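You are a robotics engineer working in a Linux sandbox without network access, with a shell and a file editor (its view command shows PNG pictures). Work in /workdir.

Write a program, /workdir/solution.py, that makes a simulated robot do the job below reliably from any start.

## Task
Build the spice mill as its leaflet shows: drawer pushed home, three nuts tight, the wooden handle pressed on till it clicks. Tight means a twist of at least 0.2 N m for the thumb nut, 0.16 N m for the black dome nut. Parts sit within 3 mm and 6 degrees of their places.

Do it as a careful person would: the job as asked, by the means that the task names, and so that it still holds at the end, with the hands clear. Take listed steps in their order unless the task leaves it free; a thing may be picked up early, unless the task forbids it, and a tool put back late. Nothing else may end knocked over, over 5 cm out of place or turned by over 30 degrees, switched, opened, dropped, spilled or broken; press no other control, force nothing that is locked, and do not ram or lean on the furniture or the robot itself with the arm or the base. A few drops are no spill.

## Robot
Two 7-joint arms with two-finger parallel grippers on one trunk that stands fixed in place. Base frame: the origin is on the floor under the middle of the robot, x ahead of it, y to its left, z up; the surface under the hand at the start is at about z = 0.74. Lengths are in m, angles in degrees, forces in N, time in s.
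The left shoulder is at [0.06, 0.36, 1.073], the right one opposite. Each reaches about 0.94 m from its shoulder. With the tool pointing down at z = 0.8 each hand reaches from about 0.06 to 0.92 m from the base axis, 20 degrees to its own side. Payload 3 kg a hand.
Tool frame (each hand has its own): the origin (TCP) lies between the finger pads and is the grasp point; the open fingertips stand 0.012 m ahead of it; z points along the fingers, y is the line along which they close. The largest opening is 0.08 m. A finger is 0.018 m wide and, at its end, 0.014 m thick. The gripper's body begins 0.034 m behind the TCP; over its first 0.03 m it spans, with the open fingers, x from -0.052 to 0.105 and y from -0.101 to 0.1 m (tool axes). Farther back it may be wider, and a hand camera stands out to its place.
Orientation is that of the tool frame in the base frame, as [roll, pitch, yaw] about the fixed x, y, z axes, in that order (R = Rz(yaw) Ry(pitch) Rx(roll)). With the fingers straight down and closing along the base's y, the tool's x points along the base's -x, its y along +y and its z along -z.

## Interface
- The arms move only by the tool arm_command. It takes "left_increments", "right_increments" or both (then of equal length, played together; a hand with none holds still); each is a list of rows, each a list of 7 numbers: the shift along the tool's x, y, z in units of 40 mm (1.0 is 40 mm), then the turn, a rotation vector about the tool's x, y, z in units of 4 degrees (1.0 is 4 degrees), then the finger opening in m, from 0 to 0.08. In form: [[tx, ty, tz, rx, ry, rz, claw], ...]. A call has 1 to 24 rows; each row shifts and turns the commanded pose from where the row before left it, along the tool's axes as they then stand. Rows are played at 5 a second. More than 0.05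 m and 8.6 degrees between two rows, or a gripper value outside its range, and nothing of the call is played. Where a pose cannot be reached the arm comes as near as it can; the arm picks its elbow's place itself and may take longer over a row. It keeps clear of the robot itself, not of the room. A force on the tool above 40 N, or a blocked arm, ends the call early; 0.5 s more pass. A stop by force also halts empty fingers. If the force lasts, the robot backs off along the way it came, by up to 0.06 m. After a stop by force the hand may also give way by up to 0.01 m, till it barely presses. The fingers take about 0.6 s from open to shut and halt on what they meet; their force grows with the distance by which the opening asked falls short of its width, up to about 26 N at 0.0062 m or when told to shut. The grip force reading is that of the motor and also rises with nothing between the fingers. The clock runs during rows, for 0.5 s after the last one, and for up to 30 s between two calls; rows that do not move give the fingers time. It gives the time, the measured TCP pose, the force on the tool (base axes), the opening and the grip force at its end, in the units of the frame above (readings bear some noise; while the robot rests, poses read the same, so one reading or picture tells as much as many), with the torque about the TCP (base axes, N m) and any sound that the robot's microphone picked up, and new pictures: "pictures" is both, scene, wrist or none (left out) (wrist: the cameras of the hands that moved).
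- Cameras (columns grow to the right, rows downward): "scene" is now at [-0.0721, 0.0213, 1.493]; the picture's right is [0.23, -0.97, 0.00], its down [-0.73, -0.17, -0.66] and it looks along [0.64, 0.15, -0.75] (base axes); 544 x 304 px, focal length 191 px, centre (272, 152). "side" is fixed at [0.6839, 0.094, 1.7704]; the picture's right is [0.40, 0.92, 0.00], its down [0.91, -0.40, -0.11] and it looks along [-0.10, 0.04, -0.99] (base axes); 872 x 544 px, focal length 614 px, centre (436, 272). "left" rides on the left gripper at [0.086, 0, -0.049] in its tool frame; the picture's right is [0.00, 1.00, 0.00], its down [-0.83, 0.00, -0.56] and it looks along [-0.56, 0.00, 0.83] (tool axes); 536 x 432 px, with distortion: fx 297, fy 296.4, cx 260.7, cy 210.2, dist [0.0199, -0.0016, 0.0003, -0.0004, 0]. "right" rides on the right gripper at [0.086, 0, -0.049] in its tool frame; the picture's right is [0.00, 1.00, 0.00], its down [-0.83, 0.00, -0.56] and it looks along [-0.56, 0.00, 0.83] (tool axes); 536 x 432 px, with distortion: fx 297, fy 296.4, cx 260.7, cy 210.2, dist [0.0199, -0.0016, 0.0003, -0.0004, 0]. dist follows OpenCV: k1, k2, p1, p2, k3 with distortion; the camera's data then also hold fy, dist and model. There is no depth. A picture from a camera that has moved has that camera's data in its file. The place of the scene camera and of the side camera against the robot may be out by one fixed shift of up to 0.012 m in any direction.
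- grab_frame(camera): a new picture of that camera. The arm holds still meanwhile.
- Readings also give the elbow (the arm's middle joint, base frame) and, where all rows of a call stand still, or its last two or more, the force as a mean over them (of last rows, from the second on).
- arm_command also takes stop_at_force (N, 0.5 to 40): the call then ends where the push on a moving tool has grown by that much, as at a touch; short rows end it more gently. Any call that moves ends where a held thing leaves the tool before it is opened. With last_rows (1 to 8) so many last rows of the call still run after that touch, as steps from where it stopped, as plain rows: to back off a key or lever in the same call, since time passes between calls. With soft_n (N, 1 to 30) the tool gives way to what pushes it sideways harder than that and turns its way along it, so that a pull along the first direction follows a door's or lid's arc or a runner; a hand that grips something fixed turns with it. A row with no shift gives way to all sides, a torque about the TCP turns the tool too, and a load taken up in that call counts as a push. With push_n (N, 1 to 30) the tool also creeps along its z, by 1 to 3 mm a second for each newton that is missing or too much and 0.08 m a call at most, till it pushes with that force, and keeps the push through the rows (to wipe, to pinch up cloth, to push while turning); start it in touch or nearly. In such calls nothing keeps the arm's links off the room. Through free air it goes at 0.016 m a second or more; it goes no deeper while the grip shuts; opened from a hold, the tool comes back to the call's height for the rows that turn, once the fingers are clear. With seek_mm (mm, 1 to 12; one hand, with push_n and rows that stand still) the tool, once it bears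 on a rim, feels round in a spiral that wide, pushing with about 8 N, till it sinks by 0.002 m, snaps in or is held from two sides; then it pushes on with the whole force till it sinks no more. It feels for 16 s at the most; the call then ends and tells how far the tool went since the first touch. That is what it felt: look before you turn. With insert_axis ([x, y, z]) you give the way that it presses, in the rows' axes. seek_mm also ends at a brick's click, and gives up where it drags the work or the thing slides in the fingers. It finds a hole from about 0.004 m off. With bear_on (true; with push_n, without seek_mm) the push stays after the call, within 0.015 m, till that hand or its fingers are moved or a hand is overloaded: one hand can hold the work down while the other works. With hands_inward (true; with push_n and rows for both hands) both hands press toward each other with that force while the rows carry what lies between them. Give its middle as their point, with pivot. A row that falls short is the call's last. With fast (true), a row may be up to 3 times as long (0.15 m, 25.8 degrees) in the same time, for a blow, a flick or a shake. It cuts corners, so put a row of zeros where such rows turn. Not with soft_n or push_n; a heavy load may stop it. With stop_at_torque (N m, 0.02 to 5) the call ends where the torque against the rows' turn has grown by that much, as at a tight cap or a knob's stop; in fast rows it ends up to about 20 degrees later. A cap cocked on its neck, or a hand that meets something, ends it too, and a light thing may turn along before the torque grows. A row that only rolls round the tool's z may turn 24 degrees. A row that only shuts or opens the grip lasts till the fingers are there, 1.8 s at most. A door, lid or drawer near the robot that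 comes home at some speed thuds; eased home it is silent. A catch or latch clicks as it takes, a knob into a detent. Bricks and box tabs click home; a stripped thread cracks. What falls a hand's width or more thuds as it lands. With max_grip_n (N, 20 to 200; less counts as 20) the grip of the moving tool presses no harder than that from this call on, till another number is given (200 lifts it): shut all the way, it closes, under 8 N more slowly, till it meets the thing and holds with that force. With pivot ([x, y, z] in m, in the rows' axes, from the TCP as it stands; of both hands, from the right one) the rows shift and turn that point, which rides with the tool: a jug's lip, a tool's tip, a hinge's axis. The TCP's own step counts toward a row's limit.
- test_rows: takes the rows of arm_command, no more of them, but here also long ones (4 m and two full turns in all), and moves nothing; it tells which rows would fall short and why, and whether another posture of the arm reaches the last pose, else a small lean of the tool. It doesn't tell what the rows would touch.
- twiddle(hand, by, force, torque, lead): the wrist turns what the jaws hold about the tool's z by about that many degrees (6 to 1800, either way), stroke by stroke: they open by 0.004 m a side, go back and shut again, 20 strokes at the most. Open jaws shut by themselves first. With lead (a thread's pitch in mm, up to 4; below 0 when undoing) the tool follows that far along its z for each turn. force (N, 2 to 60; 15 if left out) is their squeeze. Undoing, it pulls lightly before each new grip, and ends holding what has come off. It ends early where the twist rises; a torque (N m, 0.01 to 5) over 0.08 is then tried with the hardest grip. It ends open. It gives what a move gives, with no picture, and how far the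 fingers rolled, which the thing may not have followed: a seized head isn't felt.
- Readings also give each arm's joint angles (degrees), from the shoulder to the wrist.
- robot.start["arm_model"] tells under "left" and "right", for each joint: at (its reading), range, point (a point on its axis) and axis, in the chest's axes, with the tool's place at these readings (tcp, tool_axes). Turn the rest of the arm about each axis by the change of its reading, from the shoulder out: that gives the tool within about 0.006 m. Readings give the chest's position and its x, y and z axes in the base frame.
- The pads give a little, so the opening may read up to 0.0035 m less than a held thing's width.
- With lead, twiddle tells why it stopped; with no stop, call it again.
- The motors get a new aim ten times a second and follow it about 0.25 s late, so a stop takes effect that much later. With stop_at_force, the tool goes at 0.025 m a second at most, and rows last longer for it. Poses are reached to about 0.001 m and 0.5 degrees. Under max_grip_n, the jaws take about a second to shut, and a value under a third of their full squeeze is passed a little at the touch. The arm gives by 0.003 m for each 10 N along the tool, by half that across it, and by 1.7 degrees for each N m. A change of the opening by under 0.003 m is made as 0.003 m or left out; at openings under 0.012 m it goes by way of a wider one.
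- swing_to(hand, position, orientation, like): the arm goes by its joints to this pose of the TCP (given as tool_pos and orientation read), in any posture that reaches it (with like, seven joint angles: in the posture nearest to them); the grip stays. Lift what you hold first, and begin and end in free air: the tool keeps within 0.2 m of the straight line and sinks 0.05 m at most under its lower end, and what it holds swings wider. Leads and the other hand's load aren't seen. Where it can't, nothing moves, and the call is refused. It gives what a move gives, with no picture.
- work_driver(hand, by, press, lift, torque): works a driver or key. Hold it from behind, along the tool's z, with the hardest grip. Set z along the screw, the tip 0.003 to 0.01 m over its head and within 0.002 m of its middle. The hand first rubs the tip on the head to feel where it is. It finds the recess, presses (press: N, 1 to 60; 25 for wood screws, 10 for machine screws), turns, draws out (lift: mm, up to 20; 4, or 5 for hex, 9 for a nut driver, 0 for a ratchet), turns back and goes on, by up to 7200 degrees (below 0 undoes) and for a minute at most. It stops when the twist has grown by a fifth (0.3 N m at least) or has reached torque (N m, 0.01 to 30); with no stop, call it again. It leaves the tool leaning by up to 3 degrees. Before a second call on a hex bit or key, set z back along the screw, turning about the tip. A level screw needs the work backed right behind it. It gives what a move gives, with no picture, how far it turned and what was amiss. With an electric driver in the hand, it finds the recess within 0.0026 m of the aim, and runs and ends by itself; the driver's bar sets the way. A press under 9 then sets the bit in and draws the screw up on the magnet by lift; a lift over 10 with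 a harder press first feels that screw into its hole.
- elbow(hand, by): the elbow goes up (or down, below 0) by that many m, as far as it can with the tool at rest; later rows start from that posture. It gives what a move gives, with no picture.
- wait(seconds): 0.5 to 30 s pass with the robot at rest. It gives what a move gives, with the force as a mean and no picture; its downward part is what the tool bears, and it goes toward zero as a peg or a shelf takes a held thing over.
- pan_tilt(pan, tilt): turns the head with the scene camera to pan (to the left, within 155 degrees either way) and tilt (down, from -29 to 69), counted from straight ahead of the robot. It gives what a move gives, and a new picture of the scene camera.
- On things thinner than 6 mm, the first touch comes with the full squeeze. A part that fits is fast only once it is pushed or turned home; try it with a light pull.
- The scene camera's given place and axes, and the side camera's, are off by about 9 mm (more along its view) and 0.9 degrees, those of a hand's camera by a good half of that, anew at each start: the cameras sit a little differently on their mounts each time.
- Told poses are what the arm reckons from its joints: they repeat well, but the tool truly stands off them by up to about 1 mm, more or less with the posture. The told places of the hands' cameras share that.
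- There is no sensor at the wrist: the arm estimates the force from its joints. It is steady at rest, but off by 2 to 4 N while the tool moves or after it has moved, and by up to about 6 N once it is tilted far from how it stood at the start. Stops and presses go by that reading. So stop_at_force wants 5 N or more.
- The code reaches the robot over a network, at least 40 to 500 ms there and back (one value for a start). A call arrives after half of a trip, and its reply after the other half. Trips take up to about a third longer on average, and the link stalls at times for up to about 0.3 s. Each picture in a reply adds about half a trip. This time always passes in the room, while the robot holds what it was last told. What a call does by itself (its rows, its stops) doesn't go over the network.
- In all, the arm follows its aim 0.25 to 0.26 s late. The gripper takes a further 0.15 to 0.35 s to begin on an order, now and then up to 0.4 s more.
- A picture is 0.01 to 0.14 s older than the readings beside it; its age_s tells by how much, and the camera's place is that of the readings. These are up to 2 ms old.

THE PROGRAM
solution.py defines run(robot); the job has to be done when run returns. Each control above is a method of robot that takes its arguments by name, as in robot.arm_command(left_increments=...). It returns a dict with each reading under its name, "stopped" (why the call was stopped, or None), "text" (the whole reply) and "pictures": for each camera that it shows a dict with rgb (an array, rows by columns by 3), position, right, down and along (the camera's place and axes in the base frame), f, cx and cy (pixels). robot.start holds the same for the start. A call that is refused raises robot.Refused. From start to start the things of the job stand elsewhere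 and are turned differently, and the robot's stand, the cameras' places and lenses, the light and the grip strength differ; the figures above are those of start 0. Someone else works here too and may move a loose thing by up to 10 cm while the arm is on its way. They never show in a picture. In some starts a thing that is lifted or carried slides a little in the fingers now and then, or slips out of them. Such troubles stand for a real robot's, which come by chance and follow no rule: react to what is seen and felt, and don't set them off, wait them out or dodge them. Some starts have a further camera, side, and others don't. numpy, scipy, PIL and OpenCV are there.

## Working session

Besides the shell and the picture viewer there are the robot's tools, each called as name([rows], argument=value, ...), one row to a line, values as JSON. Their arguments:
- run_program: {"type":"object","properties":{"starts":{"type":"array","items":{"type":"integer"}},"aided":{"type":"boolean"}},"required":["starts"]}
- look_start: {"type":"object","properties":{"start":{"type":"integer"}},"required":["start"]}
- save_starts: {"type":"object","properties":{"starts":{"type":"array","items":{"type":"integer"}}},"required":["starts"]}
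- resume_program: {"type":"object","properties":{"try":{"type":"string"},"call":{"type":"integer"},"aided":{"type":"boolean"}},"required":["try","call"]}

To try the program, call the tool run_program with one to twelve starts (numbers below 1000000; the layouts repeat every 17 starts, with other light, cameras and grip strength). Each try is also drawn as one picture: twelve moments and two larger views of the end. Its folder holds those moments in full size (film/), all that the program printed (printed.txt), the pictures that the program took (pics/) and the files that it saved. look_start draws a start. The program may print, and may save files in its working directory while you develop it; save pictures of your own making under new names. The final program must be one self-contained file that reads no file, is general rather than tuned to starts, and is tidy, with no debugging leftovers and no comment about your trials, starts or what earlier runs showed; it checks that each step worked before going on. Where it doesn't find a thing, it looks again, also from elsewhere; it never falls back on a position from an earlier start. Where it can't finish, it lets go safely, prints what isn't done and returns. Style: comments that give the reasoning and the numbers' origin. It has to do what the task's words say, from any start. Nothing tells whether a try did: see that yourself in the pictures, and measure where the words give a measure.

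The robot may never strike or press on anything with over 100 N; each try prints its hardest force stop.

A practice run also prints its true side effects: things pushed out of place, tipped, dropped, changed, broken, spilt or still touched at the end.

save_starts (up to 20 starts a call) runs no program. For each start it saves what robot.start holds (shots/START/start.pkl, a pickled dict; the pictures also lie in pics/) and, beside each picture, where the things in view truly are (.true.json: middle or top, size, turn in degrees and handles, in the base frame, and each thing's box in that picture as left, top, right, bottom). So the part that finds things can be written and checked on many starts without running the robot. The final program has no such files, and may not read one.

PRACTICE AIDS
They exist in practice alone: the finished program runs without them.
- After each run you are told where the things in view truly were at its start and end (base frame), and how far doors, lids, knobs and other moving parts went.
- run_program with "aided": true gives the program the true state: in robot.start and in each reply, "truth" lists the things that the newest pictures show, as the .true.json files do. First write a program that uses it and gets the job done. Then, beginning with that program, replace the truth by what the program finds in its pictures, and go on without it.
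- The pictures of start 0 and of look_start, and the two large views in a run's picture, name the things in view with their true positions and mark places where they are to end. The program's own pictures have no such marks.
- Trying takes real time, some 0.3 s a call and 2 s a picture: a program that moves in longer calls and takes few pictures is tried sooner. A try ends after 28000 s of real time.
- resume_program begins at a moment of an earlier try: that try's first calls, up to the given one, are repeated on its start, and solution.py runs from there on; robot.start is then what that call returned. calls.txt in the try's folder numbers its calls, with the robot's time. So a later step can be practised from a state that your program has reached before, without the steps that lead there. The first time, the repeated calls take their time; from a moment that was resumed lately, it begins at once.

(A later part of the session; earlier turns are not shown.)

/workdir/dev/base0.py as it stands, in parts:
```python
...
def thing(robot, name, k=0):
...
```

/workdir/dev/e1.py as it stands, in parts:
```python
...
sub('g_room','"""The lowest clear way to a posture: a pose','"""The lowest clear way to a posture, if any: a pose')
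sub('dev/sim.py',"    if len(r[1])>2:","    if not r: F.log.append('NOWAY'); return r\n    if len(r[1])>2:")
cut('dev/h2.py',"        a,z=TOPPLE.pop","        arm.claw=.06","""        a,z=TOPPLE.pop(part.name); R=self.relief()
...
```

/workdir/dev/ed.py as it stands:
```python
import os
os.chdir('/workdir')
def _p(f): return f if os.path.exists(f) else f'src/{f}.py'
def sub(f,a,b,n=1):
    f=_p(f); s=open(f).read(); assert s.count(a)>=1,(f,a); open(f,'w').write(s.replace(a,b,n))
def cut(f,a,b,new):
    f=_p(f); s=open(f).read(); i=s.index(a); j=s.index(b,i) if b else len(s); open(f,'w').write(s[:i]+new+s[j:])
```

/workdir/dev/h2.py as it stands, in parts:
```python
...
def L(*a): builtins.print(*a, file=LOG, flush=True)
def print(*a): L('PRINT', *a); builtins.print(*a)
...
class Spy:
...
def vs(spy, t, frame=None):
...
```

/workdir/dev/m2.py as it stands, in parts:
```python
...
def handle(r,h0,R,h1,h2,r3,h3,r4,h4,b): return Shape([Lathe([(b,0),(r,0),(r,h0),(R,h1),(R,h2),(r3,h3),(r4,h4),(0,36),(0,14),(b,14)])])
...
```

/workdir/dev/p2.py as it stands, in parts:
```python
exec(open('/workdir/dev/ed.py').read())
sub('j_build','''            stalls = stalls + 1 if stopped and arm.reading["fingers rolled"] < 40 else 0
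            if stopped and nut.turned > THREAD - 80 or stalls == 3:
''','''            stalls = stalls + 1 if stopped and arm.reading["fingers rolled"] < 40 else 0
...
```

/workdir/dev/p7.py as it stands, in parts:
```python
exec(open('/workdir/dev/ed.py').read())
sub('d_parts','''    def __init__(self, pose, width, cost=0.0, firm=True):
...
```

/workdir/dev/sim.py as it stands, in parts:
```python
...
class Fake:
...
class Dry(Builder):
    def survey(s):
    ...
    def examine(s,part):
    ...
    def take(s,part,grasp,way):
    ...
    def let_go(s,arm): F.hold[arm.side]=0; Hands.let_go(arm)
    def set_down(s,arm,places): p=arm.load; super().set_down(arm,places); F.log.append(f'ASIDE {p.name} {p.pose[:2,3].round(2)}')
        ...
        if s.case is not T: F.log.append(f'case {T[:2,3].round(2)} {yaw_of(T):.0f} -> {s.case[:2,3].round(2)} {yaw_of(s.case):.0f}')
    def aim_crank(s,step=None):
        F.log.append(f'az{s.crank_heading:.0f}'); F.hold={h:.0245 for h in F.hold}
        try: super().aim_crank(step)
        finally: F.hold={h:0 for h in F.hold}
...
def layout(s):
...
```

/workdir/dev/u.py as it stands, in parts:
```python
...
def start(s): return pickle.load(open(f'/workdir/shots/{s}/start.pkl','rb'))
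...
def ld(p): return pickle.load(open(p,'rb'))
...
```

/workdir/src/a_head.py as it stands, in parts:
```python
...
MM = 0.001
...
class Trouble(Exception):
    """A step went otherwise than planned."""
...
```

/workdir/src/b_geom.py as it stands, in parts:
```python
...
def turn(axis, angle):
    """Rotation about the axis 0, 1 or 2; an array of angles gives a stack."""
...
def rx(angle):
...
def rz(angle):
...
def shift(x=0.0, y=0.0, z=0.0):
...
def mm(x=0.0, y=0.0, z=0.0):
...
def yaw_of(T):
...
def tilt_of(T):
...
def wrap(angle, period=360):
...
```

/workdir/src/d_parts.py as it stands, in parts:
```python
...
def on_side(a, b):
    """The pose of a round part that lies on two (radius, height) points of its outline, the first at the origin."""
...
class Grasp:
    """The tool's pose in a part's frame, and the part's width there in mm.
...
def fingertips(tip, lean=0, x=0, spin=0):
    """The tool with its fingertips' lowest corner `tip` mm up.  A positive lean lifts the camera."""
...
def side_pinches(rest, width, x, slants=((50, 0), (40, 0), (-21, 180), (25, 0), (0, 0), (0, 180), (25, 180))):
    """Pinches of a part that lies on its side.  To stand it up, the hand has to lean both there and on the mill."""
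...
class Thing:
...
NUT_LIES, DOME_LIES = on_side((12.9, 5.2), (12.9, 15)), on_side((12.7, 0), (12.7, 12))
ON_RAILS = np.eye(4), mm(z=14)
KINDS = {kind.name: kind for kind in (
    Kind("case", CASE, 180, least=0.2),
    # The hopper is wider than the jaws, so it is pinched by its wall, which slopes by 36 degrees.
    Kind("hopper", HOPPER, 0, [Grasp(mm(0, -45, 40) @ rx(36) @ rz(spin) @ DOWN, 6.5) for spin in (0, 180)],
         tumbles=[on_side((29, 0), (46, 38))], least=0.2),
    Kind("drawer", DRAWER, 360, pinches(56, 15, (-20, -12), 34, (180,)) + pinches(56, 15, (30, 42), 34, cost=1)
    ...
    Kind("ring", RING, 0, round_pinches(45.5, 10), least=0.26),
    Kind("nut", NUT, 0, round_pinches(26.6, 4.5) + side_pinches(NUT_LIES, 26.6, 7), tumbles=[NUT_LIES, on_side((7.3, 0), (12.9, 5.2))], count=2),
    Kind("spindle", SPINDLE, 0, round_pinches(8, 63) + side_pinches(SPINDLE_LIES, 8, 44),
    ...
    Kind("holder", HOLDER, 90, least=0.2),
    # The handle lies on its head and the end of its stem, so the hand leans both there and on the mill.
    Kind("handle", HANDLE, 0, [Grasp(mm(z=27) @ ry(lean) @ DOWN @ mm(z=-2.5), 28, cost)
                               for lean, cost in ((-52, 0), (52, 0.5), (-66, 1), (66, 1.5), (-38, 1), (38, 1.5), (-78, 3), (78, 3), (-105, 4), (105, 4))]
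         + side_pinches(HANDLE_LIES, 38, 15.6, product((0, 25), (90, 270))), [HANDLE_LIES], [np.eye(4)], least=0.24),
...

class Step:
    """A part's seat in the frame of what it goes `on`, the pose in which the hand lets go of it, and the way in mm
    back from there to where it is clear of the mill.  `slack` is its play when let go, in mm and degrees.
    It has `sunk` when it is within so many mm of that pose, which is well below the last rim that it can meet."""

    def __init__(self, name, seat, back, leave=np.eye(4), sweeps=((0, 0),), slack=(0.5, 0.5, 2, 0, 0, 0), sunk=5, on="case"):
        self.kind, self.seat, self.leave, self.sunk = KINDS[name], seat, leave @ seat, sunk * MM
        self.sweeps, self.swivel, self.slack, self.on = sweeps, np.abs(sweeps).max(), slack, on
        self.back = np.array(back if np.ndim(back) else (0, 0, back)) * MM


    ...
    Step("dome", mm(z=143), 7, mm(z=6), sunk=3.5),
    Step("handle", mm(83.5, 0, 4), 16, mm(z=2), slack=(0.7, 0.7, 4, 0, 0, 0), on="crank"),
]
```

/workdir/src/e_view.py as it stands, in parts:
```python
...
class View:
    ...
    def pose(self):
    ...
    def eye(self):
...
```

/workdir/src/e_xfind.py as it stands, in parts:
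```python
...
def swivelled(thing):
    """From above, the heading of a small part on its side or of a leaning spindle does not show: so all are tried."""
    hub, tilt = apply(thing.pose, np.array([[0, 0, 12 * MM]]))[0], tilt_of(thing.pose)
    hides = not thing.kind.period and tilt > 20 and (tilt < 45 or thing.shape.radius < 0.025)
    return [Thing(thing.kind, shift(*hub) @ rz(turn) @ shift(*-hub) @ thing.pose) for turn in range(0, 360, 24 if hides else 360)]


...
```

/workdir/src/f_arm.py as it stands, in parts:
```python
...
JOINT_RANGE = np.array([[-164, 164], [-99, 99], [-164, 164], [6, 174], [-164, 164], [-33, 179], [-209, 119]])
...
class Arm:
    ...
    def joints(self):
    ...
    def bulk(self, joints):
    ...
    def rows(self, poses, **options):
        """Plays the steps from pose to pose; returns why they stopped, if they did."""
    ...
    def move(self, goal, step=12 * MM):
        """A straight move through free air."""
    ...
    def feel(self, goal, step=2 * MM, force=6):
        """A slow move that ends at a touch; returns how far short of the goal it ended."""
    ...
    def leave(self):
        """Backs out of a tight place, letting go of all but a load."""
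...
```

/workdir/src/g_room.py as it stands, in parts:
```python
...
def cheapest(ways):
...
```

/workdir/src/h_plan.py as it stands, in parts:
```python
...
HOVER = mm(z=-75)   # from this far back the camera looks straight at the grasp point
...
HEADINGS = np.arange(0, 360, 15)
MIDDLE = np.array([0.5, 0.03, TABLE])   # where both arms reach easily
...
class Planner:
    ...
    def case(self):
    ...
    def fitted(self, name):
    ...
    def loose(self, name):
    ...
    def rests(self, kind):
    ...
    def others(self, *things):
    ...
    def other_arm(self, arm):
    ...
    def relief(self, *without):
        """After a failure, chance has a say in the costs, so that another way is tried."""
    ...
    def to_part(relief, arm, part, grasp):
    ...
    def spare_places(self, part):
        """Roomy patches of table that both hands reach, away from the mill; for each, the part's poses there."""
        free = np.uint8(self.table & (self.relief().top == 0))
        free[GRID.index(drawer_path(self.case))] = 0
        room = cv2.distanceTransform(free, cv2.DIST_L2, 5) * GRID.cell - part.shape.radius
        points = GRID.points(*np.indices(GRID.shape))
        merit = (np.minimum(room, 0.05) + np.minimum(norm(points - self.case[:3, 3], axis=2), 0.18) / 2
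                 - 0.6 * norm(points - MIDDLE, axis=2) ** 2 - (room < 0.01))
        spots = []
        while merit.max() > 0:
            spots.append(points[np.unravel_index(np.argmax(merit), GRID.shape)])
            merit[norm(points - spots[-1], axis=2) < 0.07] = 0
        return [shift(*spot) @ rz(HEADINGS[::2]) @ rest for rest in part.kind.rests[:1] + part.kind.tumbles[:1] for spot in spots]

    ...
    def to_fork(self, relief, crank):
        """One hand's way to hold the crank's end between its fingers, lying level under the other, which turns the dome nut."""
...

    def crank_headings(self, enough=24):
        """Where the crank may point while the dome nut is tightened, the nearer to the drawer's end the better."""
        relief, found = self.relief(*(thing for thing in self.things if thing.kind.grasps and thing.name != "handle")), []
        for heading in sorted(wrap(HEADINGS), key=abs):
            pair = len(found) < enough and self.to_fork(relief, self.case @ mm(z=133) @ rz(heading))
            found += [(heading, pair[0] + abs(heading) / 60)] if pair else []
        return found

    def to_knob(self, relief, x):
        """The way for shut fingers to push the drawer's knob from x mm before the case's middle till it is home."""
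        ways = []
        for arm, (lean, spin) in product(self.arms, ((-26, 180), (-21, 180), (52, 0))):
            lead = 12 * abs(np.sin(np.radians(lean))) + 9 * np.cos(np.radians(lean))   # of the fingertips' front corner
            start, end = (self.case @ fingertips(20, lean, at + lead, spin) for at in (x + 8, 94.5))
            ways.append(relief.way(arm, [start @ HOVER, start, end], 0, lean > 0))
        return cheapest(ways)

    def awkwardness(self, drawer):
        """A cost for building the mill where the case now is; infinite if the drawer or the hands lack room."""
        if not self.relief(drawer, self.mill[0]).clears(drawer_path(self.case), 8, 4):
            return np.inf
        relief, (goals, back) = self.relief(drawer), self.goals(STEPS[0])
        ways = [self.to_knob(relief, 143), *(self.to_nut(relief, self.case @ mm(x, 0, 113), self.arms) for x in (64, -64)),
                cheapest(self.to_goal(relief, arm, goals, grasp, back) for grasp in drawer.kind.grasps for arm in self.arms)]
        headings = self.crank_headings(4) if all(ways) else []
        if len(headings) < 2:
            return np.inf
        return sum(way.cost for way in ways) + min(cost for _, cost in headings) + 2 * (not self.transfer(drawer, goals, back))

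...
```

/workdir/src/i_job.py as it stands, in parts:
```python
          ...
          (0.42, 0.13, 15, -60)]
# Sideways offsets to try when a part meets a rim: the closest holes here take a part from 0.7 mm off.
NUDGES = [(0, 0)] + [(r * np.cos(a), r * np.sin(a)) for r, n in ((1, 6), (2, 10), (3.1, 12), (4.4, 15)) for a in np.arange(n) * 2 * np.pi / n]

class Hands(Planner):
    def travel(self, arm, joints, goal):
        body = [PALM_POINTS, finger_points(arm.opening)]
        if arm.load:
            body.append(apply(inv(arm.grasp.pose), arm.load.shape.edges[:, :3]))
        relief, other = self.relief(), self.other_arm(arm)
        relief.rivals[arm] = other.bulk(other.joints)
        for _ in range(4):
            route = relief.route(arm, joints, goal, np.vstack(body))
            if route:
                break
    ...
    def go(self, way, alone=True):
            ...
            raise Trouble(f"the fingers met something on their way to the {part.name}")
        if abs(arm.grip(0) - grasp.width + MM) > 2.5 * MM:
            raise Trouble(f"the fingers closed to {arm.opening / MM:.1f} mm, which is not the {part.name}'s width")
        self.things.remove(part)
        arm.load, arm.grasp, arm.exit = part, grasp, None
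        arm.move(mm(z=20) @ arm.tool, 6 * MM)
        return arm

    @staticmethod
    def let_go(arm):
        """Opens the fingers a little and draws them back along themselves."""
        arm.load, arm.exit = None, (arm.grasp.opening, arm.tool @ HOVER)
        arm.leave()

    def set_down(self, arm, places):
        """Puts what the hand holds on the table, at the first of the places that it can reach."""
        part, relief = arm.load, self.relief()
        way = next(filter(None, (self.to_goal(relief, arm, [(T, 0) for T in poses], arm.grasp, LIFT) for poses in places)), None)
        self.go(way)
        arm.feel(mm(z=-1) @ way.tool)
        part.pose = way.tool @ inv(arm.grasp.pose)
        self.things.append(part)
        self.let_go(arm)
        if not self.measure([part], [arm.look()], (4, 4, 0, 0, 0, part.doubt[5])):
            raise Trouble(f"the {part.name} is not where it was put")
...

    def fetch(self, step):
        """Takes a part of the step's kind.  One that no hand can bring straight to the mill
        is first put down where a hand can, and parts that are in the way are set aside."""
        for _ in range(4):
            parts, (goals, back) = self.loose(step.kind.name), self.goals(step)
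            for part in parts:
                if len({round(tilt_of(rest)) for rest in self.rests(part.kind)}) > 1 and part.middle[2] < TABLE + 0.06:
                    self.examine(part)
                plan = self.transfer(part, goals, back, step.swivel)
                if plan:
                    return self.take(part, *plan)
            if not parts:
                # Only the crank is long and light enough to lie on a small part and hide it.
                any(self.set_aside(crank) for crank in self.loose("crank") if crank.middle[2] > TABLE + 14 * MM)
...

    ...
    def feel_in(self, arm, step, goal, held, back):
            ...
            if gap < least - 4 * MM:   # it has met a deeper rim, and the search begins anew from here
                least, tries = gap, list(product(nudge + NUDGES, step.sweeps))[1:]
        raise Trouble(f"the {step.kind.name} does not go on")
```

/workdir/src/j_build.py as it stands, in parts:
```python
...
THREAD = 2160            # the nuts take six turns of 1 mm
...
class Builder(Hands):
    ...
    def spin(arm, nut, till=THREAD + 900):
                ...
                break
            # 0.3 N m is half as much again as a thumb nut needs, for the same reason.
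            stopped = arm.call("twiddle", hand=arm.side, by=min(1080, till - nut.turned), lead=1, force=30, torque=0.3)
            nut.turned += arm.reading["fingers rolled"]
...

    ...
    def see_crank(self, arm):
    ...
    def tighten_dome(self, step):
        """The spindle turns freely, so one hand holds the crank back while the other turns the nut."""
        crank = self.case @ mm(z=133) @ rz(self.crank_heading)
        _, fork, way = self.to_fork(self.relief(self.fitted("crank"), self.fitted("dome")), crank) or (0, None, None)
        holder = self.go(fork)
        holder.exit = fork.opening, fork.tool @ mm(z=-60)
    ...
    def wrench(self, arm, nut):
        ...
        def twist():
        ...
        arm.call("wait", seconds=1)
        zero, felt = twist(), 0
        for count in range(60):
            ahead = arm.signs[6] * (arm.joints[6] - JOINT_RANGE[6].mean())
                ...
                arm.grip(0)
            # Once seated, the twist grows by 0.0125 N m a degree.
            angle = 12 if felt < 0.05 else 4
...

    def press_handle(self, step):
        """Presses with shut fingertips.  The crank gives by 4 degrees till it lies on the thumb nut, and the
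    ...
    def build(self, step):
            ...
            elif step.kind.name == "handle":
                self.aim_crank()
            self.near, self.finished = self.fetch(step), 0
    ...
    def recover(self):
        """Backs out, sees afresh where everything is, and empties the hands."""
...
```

```bash
cd /workdir/dev && sed -n '90,140p' sim.py; cat > fk.py <<'E'
ONLY='abcdefghij'
exec(open('lib.py').read())
import types
for run,k in [('046_start36',9),('046_start40',9),('046_start44',9),('046_start38',9),('045_start25',9),('045_start31',9),('045_start28',9),('044_start24',9)]:
    st=ld(f'/workdir/runs/{run}/state{k}.pkl'); n=int(run.split('start')[1])
    B=Builder(types.SimpleNamespace(start=start(n%17)))
    B.things,B.mill=([Thing(KINDS[n],T) for n,T in st[k]] for k in('things','mill')); B.table,B.scenery=st['table'],st['scenery']
    R=B.relief(*(t for t in B.things if t.kind.grasps and t.name!='handle')); t=time.time(); out=[]
    for h in range(-180,180,5):
        p=B.to_fork(R,B.case@mm(z=133)@rz(h)); out+= [f'{h}{p[1].arm.side[0]}{p[0]:.1f}'] if p else ['.']
    print(run,B.case[:2,3].round(2),round(yaw_of(B.case)),*out,f'{time.time()-t:.0f}s')
E
python3 fk.py
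```

```text
    if len(r[1])>2: F.log.append(f'via{len(r[1])-2}')
    if arm.load: F.high=max(F.high,r[0][2,3],*(T[2,3] for q,T in r[1]))
    return r
Relief.route=route
def layout(s):
    T=found(s); f=f'/workdir/cache/flip{s}.pkl'
    if not os.path.exists(f): pass
    if abs(wrap(yaw_of(T[0].pose)-[t for t in truth(s) if t['name']=='mill case'][0]['yaw']))>90: T[0].pose=T[0].pose@rz(180)
    for t in T:
        if tilt_of(t.pose)<8 and t.middle[2]-t.shape.middle[2]<TABLE+.0025: t.pose=shift(*t.middle[:2],TABLE)@rz(yaw_of(t.pose))@shift(*-t.shape.middle[:2])
    return (T,*ld(f'/workdir/cache/top{s}.pkl'))
def dry(s,lay,tag=None):
    global F,S,LAYOUT,NUTS,B,print
    S=s; LAYOUT=lay; NUTS=[Thing(t.kind,t.pose) for t in lay[0] if t.name=='nut']; F=Fake(s); B=Dry(F); t0=time.time(); left=list(STEPS)
    import builtins; print=lambda t: F.log.append('!'+t.split('failed: ')[-1]) if not F.log or F.log[-1]!='!'+t.split('failed: ')[-1] else 0
    while left and B.persist(left[0]): left.pop(0)
    B.rest(); print=builtins.print
    print(tag or s,'OK' if not left else 'FAIL '+left[0].kind.name,f'{time.time()-t0:.0f}s h{F.high-TABLE:.2f}','; '.join(F.log),flush=True)
    return not left
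ATTEMPTS=2
def from_run(run):
    d=glob.glob(f'/workdir/runs/{run}*')[0]; st=ld(d+'/state0.pkl')
    return int(d.split('start')[1])%17,([Thing(KINDS[n],T) for n,T in st['mill']+st['things']],st['table'],st['scenery'])
if __name__=='__main__':
    for a in sys.argv[1:]:
        if a[0]=='r': dry(*from_run(a[1:]),a)
        elif a!='-v': dry(int(a),layout(int(a)))
046_start36 [0.48 0.23] -70 . . . -165l7.9 . . . . . . . . . . . . . . . . . . . . . . . -45r5.2 -40r3.5 -35r3.1 -30r2.5 -25r2.6 -20r2.6 -15r3.8 -10r3.5 . 0r3.3 5r3.5 10r3.0 15r3.2 20r1.8 25r1.7 30r2.4 . . . . . . . . . . 85l3.5 90l2.3 95l1.7 100l1.5 105l1.1 110l1.0 115l1.0 120l1.0 125l1.0 130l1.0 135l1.4 . . . . . . . . 5s
046_start40 [0.54 0.1 ] -59 -180l3.4 -175l3.9 . -165l5.1 . . . . . . . . . . . . . . -90r4.3 . . . . -65r3.9 -60r2.8 -55r2.3 -50r2.0 -45r1.9 -40r1.7 -35r1.6 -30r1.5 -25r2.5 -20r3.1 -15r2.7 -10r2.7 . 0r2.6 5r2.6 . 15r3.2 20r5.4 . . . . . . . . . . . . . . . 100l1.5 105l1.3 110l1.3 115l1.3 120l1.3 125l1.3 130l0.9 135l1.4 140l1.5 145l1.5 150l1.8 . . 165l4.9 170l4.1 . 4s
046_start44 [0.57 0.2 ] -136 . . -170l2.8 -165l2.6 -160l2.6 -155l1.1 -150l1.1 -145l1.5 -140l1.6 -135l1.6 -130l1.7 -125l1.8 -120l1.5 -115l2.3 -110l4.0 -105l3.3 -100l2.3 -95l2.4 -90l2.3 -85l2.9 -80l3.7 -75l7.1 . . . . . . . . . -25r5.4 -20r6.1 -15r4.8 -10r5.9 . . . . 15r5.3 20r3.2 25r2.3 30r2.1 35r1.9 40r1.8 45r1.6 50r1.6 55r1.7 60r1.4 65r1.3 70r1.2 75r1.1 80r1.4 85r2.6 . . . . . . . . . . . . . . . . . . 5s
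046_start38 [0.48 0.02] -120 -180l2.4 . -170l3.0 -165l2.6 -160l2.8 -155l2.2 -150l2.3 -145l1.7 -140l1.7 -135l1.8 -130l2.2 -125l2.8 -120l3.4 -115l4.0 . . . . . . . . . . . . . . . . . . . -15r8.5 . -5r5.5 0r4.6 . 10r3.7 15r3.4 20r3.2 25r1.6 30r3.5 35r2.9 40r1.9 45r1.3 50r1.2 55r1.1 60r1.1 65r1.0 70r1.0 75r1.0 80r1.0 85r1.1 90r1.8 95r3.3 . . . . . . . . . . . . 160l1.3 165l2.4 170l2.8 . 4s
045_start25 [0.41 0.13] -90 . . . . . . . . . . . . . . . . . . . . . . . . . . . . . . . -25r4.4 -20r4.6 -15r4.0 . . 0r3.3 . . 15r3.5 20r2.5 25r1.3 30r1.2 35r1.2 40r1.1 45r1.1 50r1.1 55r1.1 60r1.1 65r1.6 70r2.5 . . . . 95l1.5 100l1.2 105l1.0 110l1.0 115l1.0 120l1.0 125l1.0 130l1.0 135l1.0 140l1.0 145l1.0 150l1.0 155l1.5 . . . . 4s
045_start31 [0.65 0.17] -89 . . . . . . . -145l3.7 -140l3.3 -135l3.3 -130l3.6 -125l4.1 -120l5.4 . . . -100l8.1 -95l4.7 -90l4.2 -85l4.0 -80r3.9 -75r3.4 -70r3.2 -65r3.3 -60r4.3 . . . . -35r3.2 -30r2.4 -25r2.0 -20r3.4 -15r3.2 . . 0r3.2 . . 15r2.7 20r2.6 25r1.6 . . . . . . . . . . . . . . . . . . . . . . . . . . . . . . 3s
045_start28 [0.54 0.25] -46 -180l5.3 . . . . . . . . . . . . . . . -100r3.5 -95r4.2 . -85l6.3 . . -70r3.8 -65r2.8 -60r2.4 -55r2.1 -50r2.0 -45r1.8 -40r1.7 -35r1.5 -30r2.0 -25r1.7 -20r3.2 -15r3.1 -10r3.1 . . . . . . . . . . . . . . . . . . 85l3.5 90l2.9 95l2.2 100l2.2 . . . . . . . . . . . . . . 175l7.4 4s
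044_start24 [0.69 0.14] -121 . . . . . . . . . . . . . . . . . . . -85r8.6 -80r8.3 . -70r7.6 . . . -50r3.7 -45r3.3 -40r3.2 -35r3.7 . . . . . . 0r3.7 . . 15r3.5 20r3.5 25r2.2 30r1.8 35r1.7 40r1.6 45r1.2 50r1.7 . . . . . . . . . . . . . . . . . . . . . . . . . 3s
```

```bash
cd /workdir && cp -r src /tmp/src_046 && python3 - <<'E'
exec(open('/workdir/dev/ed.py').read())
# handle
sub('d_parts','''    # The handle lies on its head and the end of its stem, so the hand leans both there and on the mill.
''','''    # The handle lies on its head and the end of its stem, so the hand leans both there and on the mill.
    # At a negative lean the camera sees the pin from the side and cannot tell how far off it is.
''')
sub('d_parts','((-52, 0), (52, 0.5), (-66, 1), (66, 1.5), (-38, 1), (38, 1.5), (-78, 3), (78, 3), (-105, 4), (105, 4))','((52, 0), (66, 0), (38, 1), (78, 1.5), (105, 4), (-52, 5), (-66, 6), (-38, 6), (-78, 7), (-105, 8))')
sub('d_parts','''    It has `sunk` when it is within so many mm of that pose, which is well below the last rim that it can meet."""

    def __init__(self, name, seat, back, leave=np.eye(4), sweeps=((0, 0),), slack=(0.5, 0.5, 2, 0, 0, 0), sunk=5, on="case"):
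        self.kind, self.seat, self.leave, self.sunk = KINDS[name], seat, leave @ seat, sunk * MM
''','''    It has `sunk` when it is within so many mm of that pose, which is well below the last rim that it can meet.
    On a rim it may `search` so many mm to the sides."""

    def __init__(self, name, seat, back, leave=np.eye(4), sweeps=((0, 0),), slack=(0.5, 0.5, 2, 0, 0, 0), sunk=5, search=5, on="case"):
        self.kind, self.seat, self.leave, self.sunk = KINDS[name], seat, leave @ seat, sunk * MM
        self.nudges = NUDGES[norm(NUDGES, axis=1) < search]
''')
sub('d_parts','''class Step:''','''# Sideways offsets in mm to try when a part meets a rim: the closest holes here take a part from 0.7 mm off.
NUDGES = np.array([(r * np.cos(a), r * np.sin(a)) for r, n in ((1, 6), (2, 10), (3.1, 12), (4.4, 15)) for a in np.arange(n) * 2 * np.pi / n])


class Step:''')
sub('d_parts','''    Step("handle", mm(83.5, 0, 4), 16, mm(z=2), slack=(0.7, 0.7, 4, 0, 0, 0), on="crank"),''','''    # A long search would turn the crank away under the handle.
    Step("handle", mm(83.5, 0, 4), 16, mm(z=2), slack=(0.7, 0.7, 4, 0, 0, 0), search=2.5, on="crank"),''')
cut('i_job','# Sideways offsets to try','\n\nclass Hands','')
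sub('i_job','least, tries = gap, list(product(nudge + NUDGES, step.sweeps))[1:]','least, tries = gap, list(product([nudge, *nudge + step.nudges], step.sweeps))[1:]')
# upturned nut
sub('d_parts','''ON_RAILS = np.eye(4), mm(z=14)
''','''ON_RAILS, NUT_ON_HEAD = (np.eye(4), mm(z=14)), mm(z=15) @ rx(180)
UPTURNED_PINCHES = [Grasp(inv(NUT_ON_HEAD) @ fingertips(1.5, lean), 26.6, 12 + abs(lean) / 15, False) for lean in (0, 15, -12, 28)]
''')
sub('d_parts','''side_pinches(NUT_LIES, 26.6, 7), tumbles=[NUT_LIES, on_side((7.3, 0), (12.9, 5.2))], count=2),''','''side_pinches(NUT_LIES, 26.6, 7) + UPTURNED_PINCHES,
         tumbles=[NUT_LIES, NUT_ON_HEAD, on_side((7.3, 0), (12.9, 5.2))], count=2),''')
sub('e_xfind','hides = not thing.kind.period and tilt > 20 and (','hides = not thing.kind.period and 20 < tilt < 160 and (')
sub('h_plan','''        return [shift(*spot) @ rz(HEADINGS[::2]) @ rest for rest in part.kind.rests[:1] + part.kind.tumbles[:1] for spot in spots]''',
'''        steady = part.kind.rests[:1] + [rest for rest in part.kind.tumbles if not 5 < tilt_of(rest) < 45]
        return [shift(*spot) @ rz(HEADINGS[::2]) @ rest for rest in steady for spot in spots]''')
sub('i_job','''    def fetch(self, step):''','''    def turn_over(self, nut):
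        """Passes a nut that stands on its head from one hand to the other, which faces it with its fingers crosswise."""
        relief, upright = self.relief(nut), nut.kind.grasps[0]
        plans = [(grasp, self.to_part(relief, arm, nut, grasp)) for grasp in UPTURNED_PINCHES for arm in self.arms]
        giver = self.take(nut, *min(plans, key=lambda plan: plan[0].cost + plan[1].cost if plan[1] else np.inf))
        taker, offers = self.other_arm(giver), shift(*MIDDLE) @ shift(z=0.28) @ rx(90 * giver.outward) @ rz(HEADINGS)
        self.go(cheapest(relief.way(giver, [tool @ HOVER, tool], giver.grasp.opening) for tool in offers))
        giver.move(giver.tool @ inv(HOVER))
        relief.rivals[taker] = giver.bulk(giver.joints)
        way = cheapest(relief.way(taker, [tool @ HOVER, tool], upright.opening, hand=False)
                       for tool in giver.tool @ inv(giver.grasp.pose) @ rz([90, 270]) @ upright.pose)
        self.go(way, alone=False).exit = upright.opening, way.hover
        taker.move(way.tool @ mm(z=-25))
        if taker.feel(way.tool, 3 * MM, 8) > 3 * MM or abs(taker.grip(0) - upright.width + MM) > 2.5 * MM:
            raise Trouble("the hands did not meet at the nut")
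        taker.load, taker.grasp, taker.exit = nut, upright, None
        self.let_go(giver)
        self.set_down(taker, self.spare_places(nut))

    def fetch(self, step):''')
sub('i_job','''                    self.examine(part)
                plan =''','''                    self.examine(part)
                if tilt_of(part.pose) > 160:
                    self.turn_over(part)
                plan =''')
# twiddle
sub('j_build','''    @staticmethod
    def spin(arm, nut, till=THREAD + 900):''','''    @staticmethod
    def wind_back(arm):
        """Rolls the open fingers back for strokes of half a turn.  As the last joint nears an end of its range the arm
        swings its elbow sideways, so the strokes are laid toward the end at which it goes inward, away from any wall."""
        arm.grip(KINDS["nut"].grasps[0].opening)
        back = arm.signs[6] * (arm.joints[6] - JOINT_RANGE[6].mean()) + 85 + 50 * arm.outward
        arm.rows(arm.tool @ rz(np.linspace(0, -back, 2 + int(abs(back) / 8))))

    def spin(self, arm, nut, till=THREAD + 900):''')
sub('j_build','''                break
            # 0.3 N m''','''                break
            self.wind_back(arm)
            # 0.3 N m''')
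sub('j_build','''            stalls = stalls + 1 if stopped and arm.reading["fingers rolled"] < 40 else 0
            if "twist" in str(stopped) and nut.turned > THREAD - 80 or stalls == 3:''','''            if stopped and "twist" not in stopped:
                raise Trouble(f"the hand was stopped while turning the {nut.name}: {stopped}")
            stalls = stalls + 1 if stopped and arm.reading["fingers rolled"] < 40 else 0
            if stopped and nut.turned > THREAD - 80 or stalls == 3:''')
cut('j_build','        zero, felt = twist(), 0\n','            # Once seated','''        zero, felt, stroke_end = twist(), 0, nut.turned
        for _ in range(60):
            if nut.turned >= stroke_end:
                self.wind_back(arm)
                arm.grip(0)
                stroke_end += 170
''')
# crank
cut('h_plan','    def crank_headings','    def to_knob','''    def crank_headings(self, enough=24, swings=(-7, 7)):
        """Where the crank may point while the dome nut is tightened, with a cost: the nearer to
        the drawer's end the better, and it should not matter if it swings a little when let go."""
        gone = [thing for thing in self.others() if thing.kind.grasps and thing.name != "handle" and thing not in self.mill[:CRANK_STEP + 1]]
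        relief, found = self.relief(*gone), []
        for heading in sorted(wrap(HEADINGS), key=abs):
            crank = self.case @ mm(z=133) @ rz(heading)
            pair = len(found) < enough and self.to_fork(relief, crank)
            if pair:
                found.append((heading, pair[0] + abs(heading) / 60 + 2 * sum(not self.to_fork(relief, crank @ rz(swing)) for swing in swings)))
        return found

''')
sub('h_plan','self.crank_headings(4) if','self.crank_headings(4, ()) if')
sub('h_plan','''        gone = [thing for thing in self.others() if thing.kind.grasps and thing.name != "handle" and thing not in self.mill[:CRANK_STEP + 1]]
        relief, found = self.relief(*gone), []''','''        fitted_by_then = [thing for thing in self.things if thing.kind.grasps and thing.name != "handle"]
        relief, found = self.relief(*fitted_by_then, *(part for part in self.mill if part.name in ("crank", "dome"))), []''')
sub('j_build','''        crank = self.case @ mm(z=133) @ rz(self.crank_heading)
        _, fork, way = self.to_fork(self.relief(self.fitted("crank"), self.fitted("dome")), crank) or (0, None, None)
''','''        def plan():
            return self.to_fork(self.relief(self.fitted("crank"), self.fitted("dome")), self.case @ mm(z=133) @ rz(self.crank_heading))

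        if not plan():
            costs = [(cost + abs(wrap(heading - self.crank_heading)) / 20, heading) for heading, cost in self.crank_headings()]
            self.aim_crank(step, min(costs, default=(0, 0))[1])
        _, fork, way = plan() or (0, None, None)
''')
cut('j_build','    def aim_crank','    def press_handle','''    def aim_crank(self, step, aim=0):
        """Turns the crank to the drawer's end, or some other heading, by its hub and the dome nut together, which loosens nothing."""
        goal = self.case @ rz(aim)
        for _ in range(3):
            crank, off = self.fitted("crank"), wrap(self.crank_heading - aim)
            relief = self.relief(crank, self.fitted("dome"))
            grasps = [mm(z=133) @ fingertips(6, spin=spin) for spin in (0, 90, 180, 270)]
            paths = [self.case @ rz(aim + np.linspace(off, 0, 5)) @ grasp for grasp in grasps]
            way = cheapest(relief.way(arm, [path[0] @ HOVER, *path, path[-1] @ HOVER], 0.038, tool=path[0]) for arm in self.arms for path in paths)
            arm = self.go(way)
            grasp = inv(self.case @ rz(aim + off)) @ way.tool
            self.see_crank(arm)
            if abs(wrap(self.crank_heading - aim)) < 2:
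                return
            start, end = self.case @ rz([self.crank_heading, aim]) @ grasp
            arm.exit = way.opening, start @ HOVER
            arm.move(start @ mm(z=-30))
            if arm.feel(start, 3 * MM, 8) > 2.5 * MM or abs(arm.grip(0) - 0.0245) > 3 * MM:
                raise Trouble("the fingers did not close on the crank's hub")
            arm.exit = way.opening, end @ HOVER
            arm.move(end)
            crank.pose = self.case @ mm(z=133) @ rz(aim)
            arm.leave()
            self.see_crank(arm)
            if abs(wrap(self.crank_heading - aim)) < 3:
                return
        raise Trouble("the crank does not stay where it is turned")

'''.replace("        goal = self.case @ rz(aim)\n",""))
sub('j_build','                self.aim_crank()','                self.aim_crank(step)')
sub('dev/sim.py','''def aim_crank(s,step=None):''','def aim_crank(s,step,aim=0):')
sub('dev/sim.py','super().aim_crank(step)','super().aim_crank(step,aim)')
E
cat > dev/o3.py <<'E'
# test: make an upturned nut, then have it found and turned back
def run(robot):
    global SPY,B,UPTURNED_PINCHES
    SPY=Spy(robot); B=Builder(SPY)
    try:
        B.recover(); K=KINDS['nut']; nut=min(B.loose('nut'),key=lambda t:norm(t.middle-MIDDLE))
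        up,G=UPTURNED_PINCHES,K.grasps; UPTURNED_PINCHES=G[:3]; K.grasps=up
        sp=B.spare_places; B.spare_places=lambda p:[P for P in sp(p) if tilt_of(P[0])>160]
        B.turn_over(nut); UPTURNED_PINCHES,K.grasps=up,G; del B.spare_places
        B.upset|={K}; B.failures=1; B.recover()
        for n in B.loose('nut'): L('found',vs(SPY,n))
        for n in B.loose('nut'):
            B.examine(n)
            if tilt_of(n.pose)>160: B.turn_over(n); print('turned',vs(SPY,n))
    except Exception: print(traceback.format_exc()[-900:])
    pickle.dump(VIEWS,open('views.pkl','wb')); pickle.dump(TRACE,open('trace.pkl','wb'))
E
cd dev; cat > tv.py <<'E'
import sys; sys.argv=sys.argv[:1]
exec(open('sim.py').read().replace("__name__=='__main__'","0"))
for s in (0,4,9,12):
    S=s; LAYOUT=layout(s); F=Fake(s); B=Dry(F); NUTS=[]; B.survey()
    for nut in B.loose('nut'):
        nut.pose=nut.pose@NUT_ON_HEAD; t=time.time()
        g=Arm.grip
        def grip(a,o):
            if o==0: F.hold[a.side]=.0256
            return g(a,o)
        Arm.grip=grip
        try: B.turn_over(nut); print(s,'ok',tilt_of(nut.pose).round(),F.log,round(time.time()-t))
        except Trouble as e: print(s,e,F.log)
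        Arm.grip=g; F.log=[]
E
python3 tv.py; OMP_NUM_THREADS=1 timeout 500 python3 sim.py -v 2 | cut -c1-700
```

```text
0 ok 0.0 ['ASIDE nut [ 0.43 -0.01]'] 2
0 ok 0.0 ['ASIDE nut [0.4  0.07]'] 2
4 ok 0.0 ['ASIDE nut [ 0.67 -0.04]'] 2
2 OK 25s h0.37 via1; drawer:l20/2.4; via1; ring:l0/0.3; spindle:l0/0.1; hopper:l36/0.4; bar:l15/0.1; nut:l12/0.8; nut:l0/0.2; washer:r0/2.3; collar:l0/0.3; edge; crank:r11/0.3; dome:l50/3.2; via1; az105; handle:l12/0.6; az-0Traceback (most recent call last):
  File "/workdir/dev/tv.py", line 12, in <module>
    try: B.turn_over(nut); print(s,'ok',tilt_of(nut.pose).round(),F.log,round(time.time()-t))
         ~~~~~~~~~~~^^^^^
  File "/workdir/src/i_job.py", line 213, in turn_over
    self.go(way, alone=False).exit = upright.opening, way.hover
                                                      ^^^^^^^^^
AttributeError: 'NoneType' object has no attribute 'hover'
```

```bash
cd /workdir; ls; wc -l src/*; cat dev/mk2.sh; cat dev/tv.py; cat dev/o3.py
```

```text
cache
dev
pics
runs
shots
solution.py
src
start0
tt.py
    28 src/a_head.py
    96 src/b_geom.py
   167 src/c_shape.py
   176 src/d_parts.py
   156 src/e_view.py
   154 src/e_wfit.py
   148 src/e_xfind.py
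   206 src/f_arm.py
   146 src/g_room.py
   230 src/h_plan.py
   302 src/i_job.py
   292 src/j_build.py
  2101 total
#!/bin/sh
cd /workdir; for f in src/*.py; do cat $f; echo; echo; done > solution.py; for f in "$@"; do cat dev/$f >> solution.py; done
import sys; sys.argv=sys.argv[:1]
exec(open('sim.py').read().replace("__name__=='__main__'","0"))
for s in (0,4,9,12):
    S=s; LAYOUT=layout(s); F=Fake(s); B=Dry(F); NUTS=[]; B.survey()
    for nut in B.loose('nut'):
        nut.pose=nut.pose@NUT_ON_HEAD; t=time.time()
        g=Arm.grip
        def grip(a,o):
            if o==0: F.hold[a.side]=.0256
            return g(a,o)
        Arm.grip=grip
        try: B.turn_over(nut); print(s,'ok',tilt_of(nut.pose).round(),F.log,round(time.time()-t))
        except Trouble as e: print(s,e,F.log)
        Arm.grip=g; F.log=[]
# test: make an upturned nut, then have it found and turned back
def run(robot):
    global SPY,B,UPTURNED_PINCHES
    SPY=Spy(robot); B=Builder(SPY)
    try:
        B.recover(); K=KINDS['nut']; nut=min(B.loose('nut'),key=lambda t:norm(t.middle-MIDDLE))
        up,G=UPTURNED_PINCHES,K.grasps; UPTURNED_PINCHES=G[:3]; K.grasps=up
        sp=B.spare_places; B.spare_places=lambda p:[P for P in sp(p) if tilt_of(P[0])>160]
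        B.turn_over(nut); UPTURNED_PINCHES,K.grasps=up,G; del B.spare_places
        B.upset|={K}; B.failures=1; B.recover()
        for n in B.loose('nut'): L('found',vs(SPY,n))
        for n in B.loose('nut'):
            B.examine(n)
            if tilt_of(n.pose)>160: B.turn_over(n); print('turned',vs(SPY,n))
    except Exception: print(traceback.format_exc()[-900:])
    pickle.dump(VIEWS,open('views.pkl','wb')); pickle.dump(TRACE,open('trace.pkl','wb'))
```

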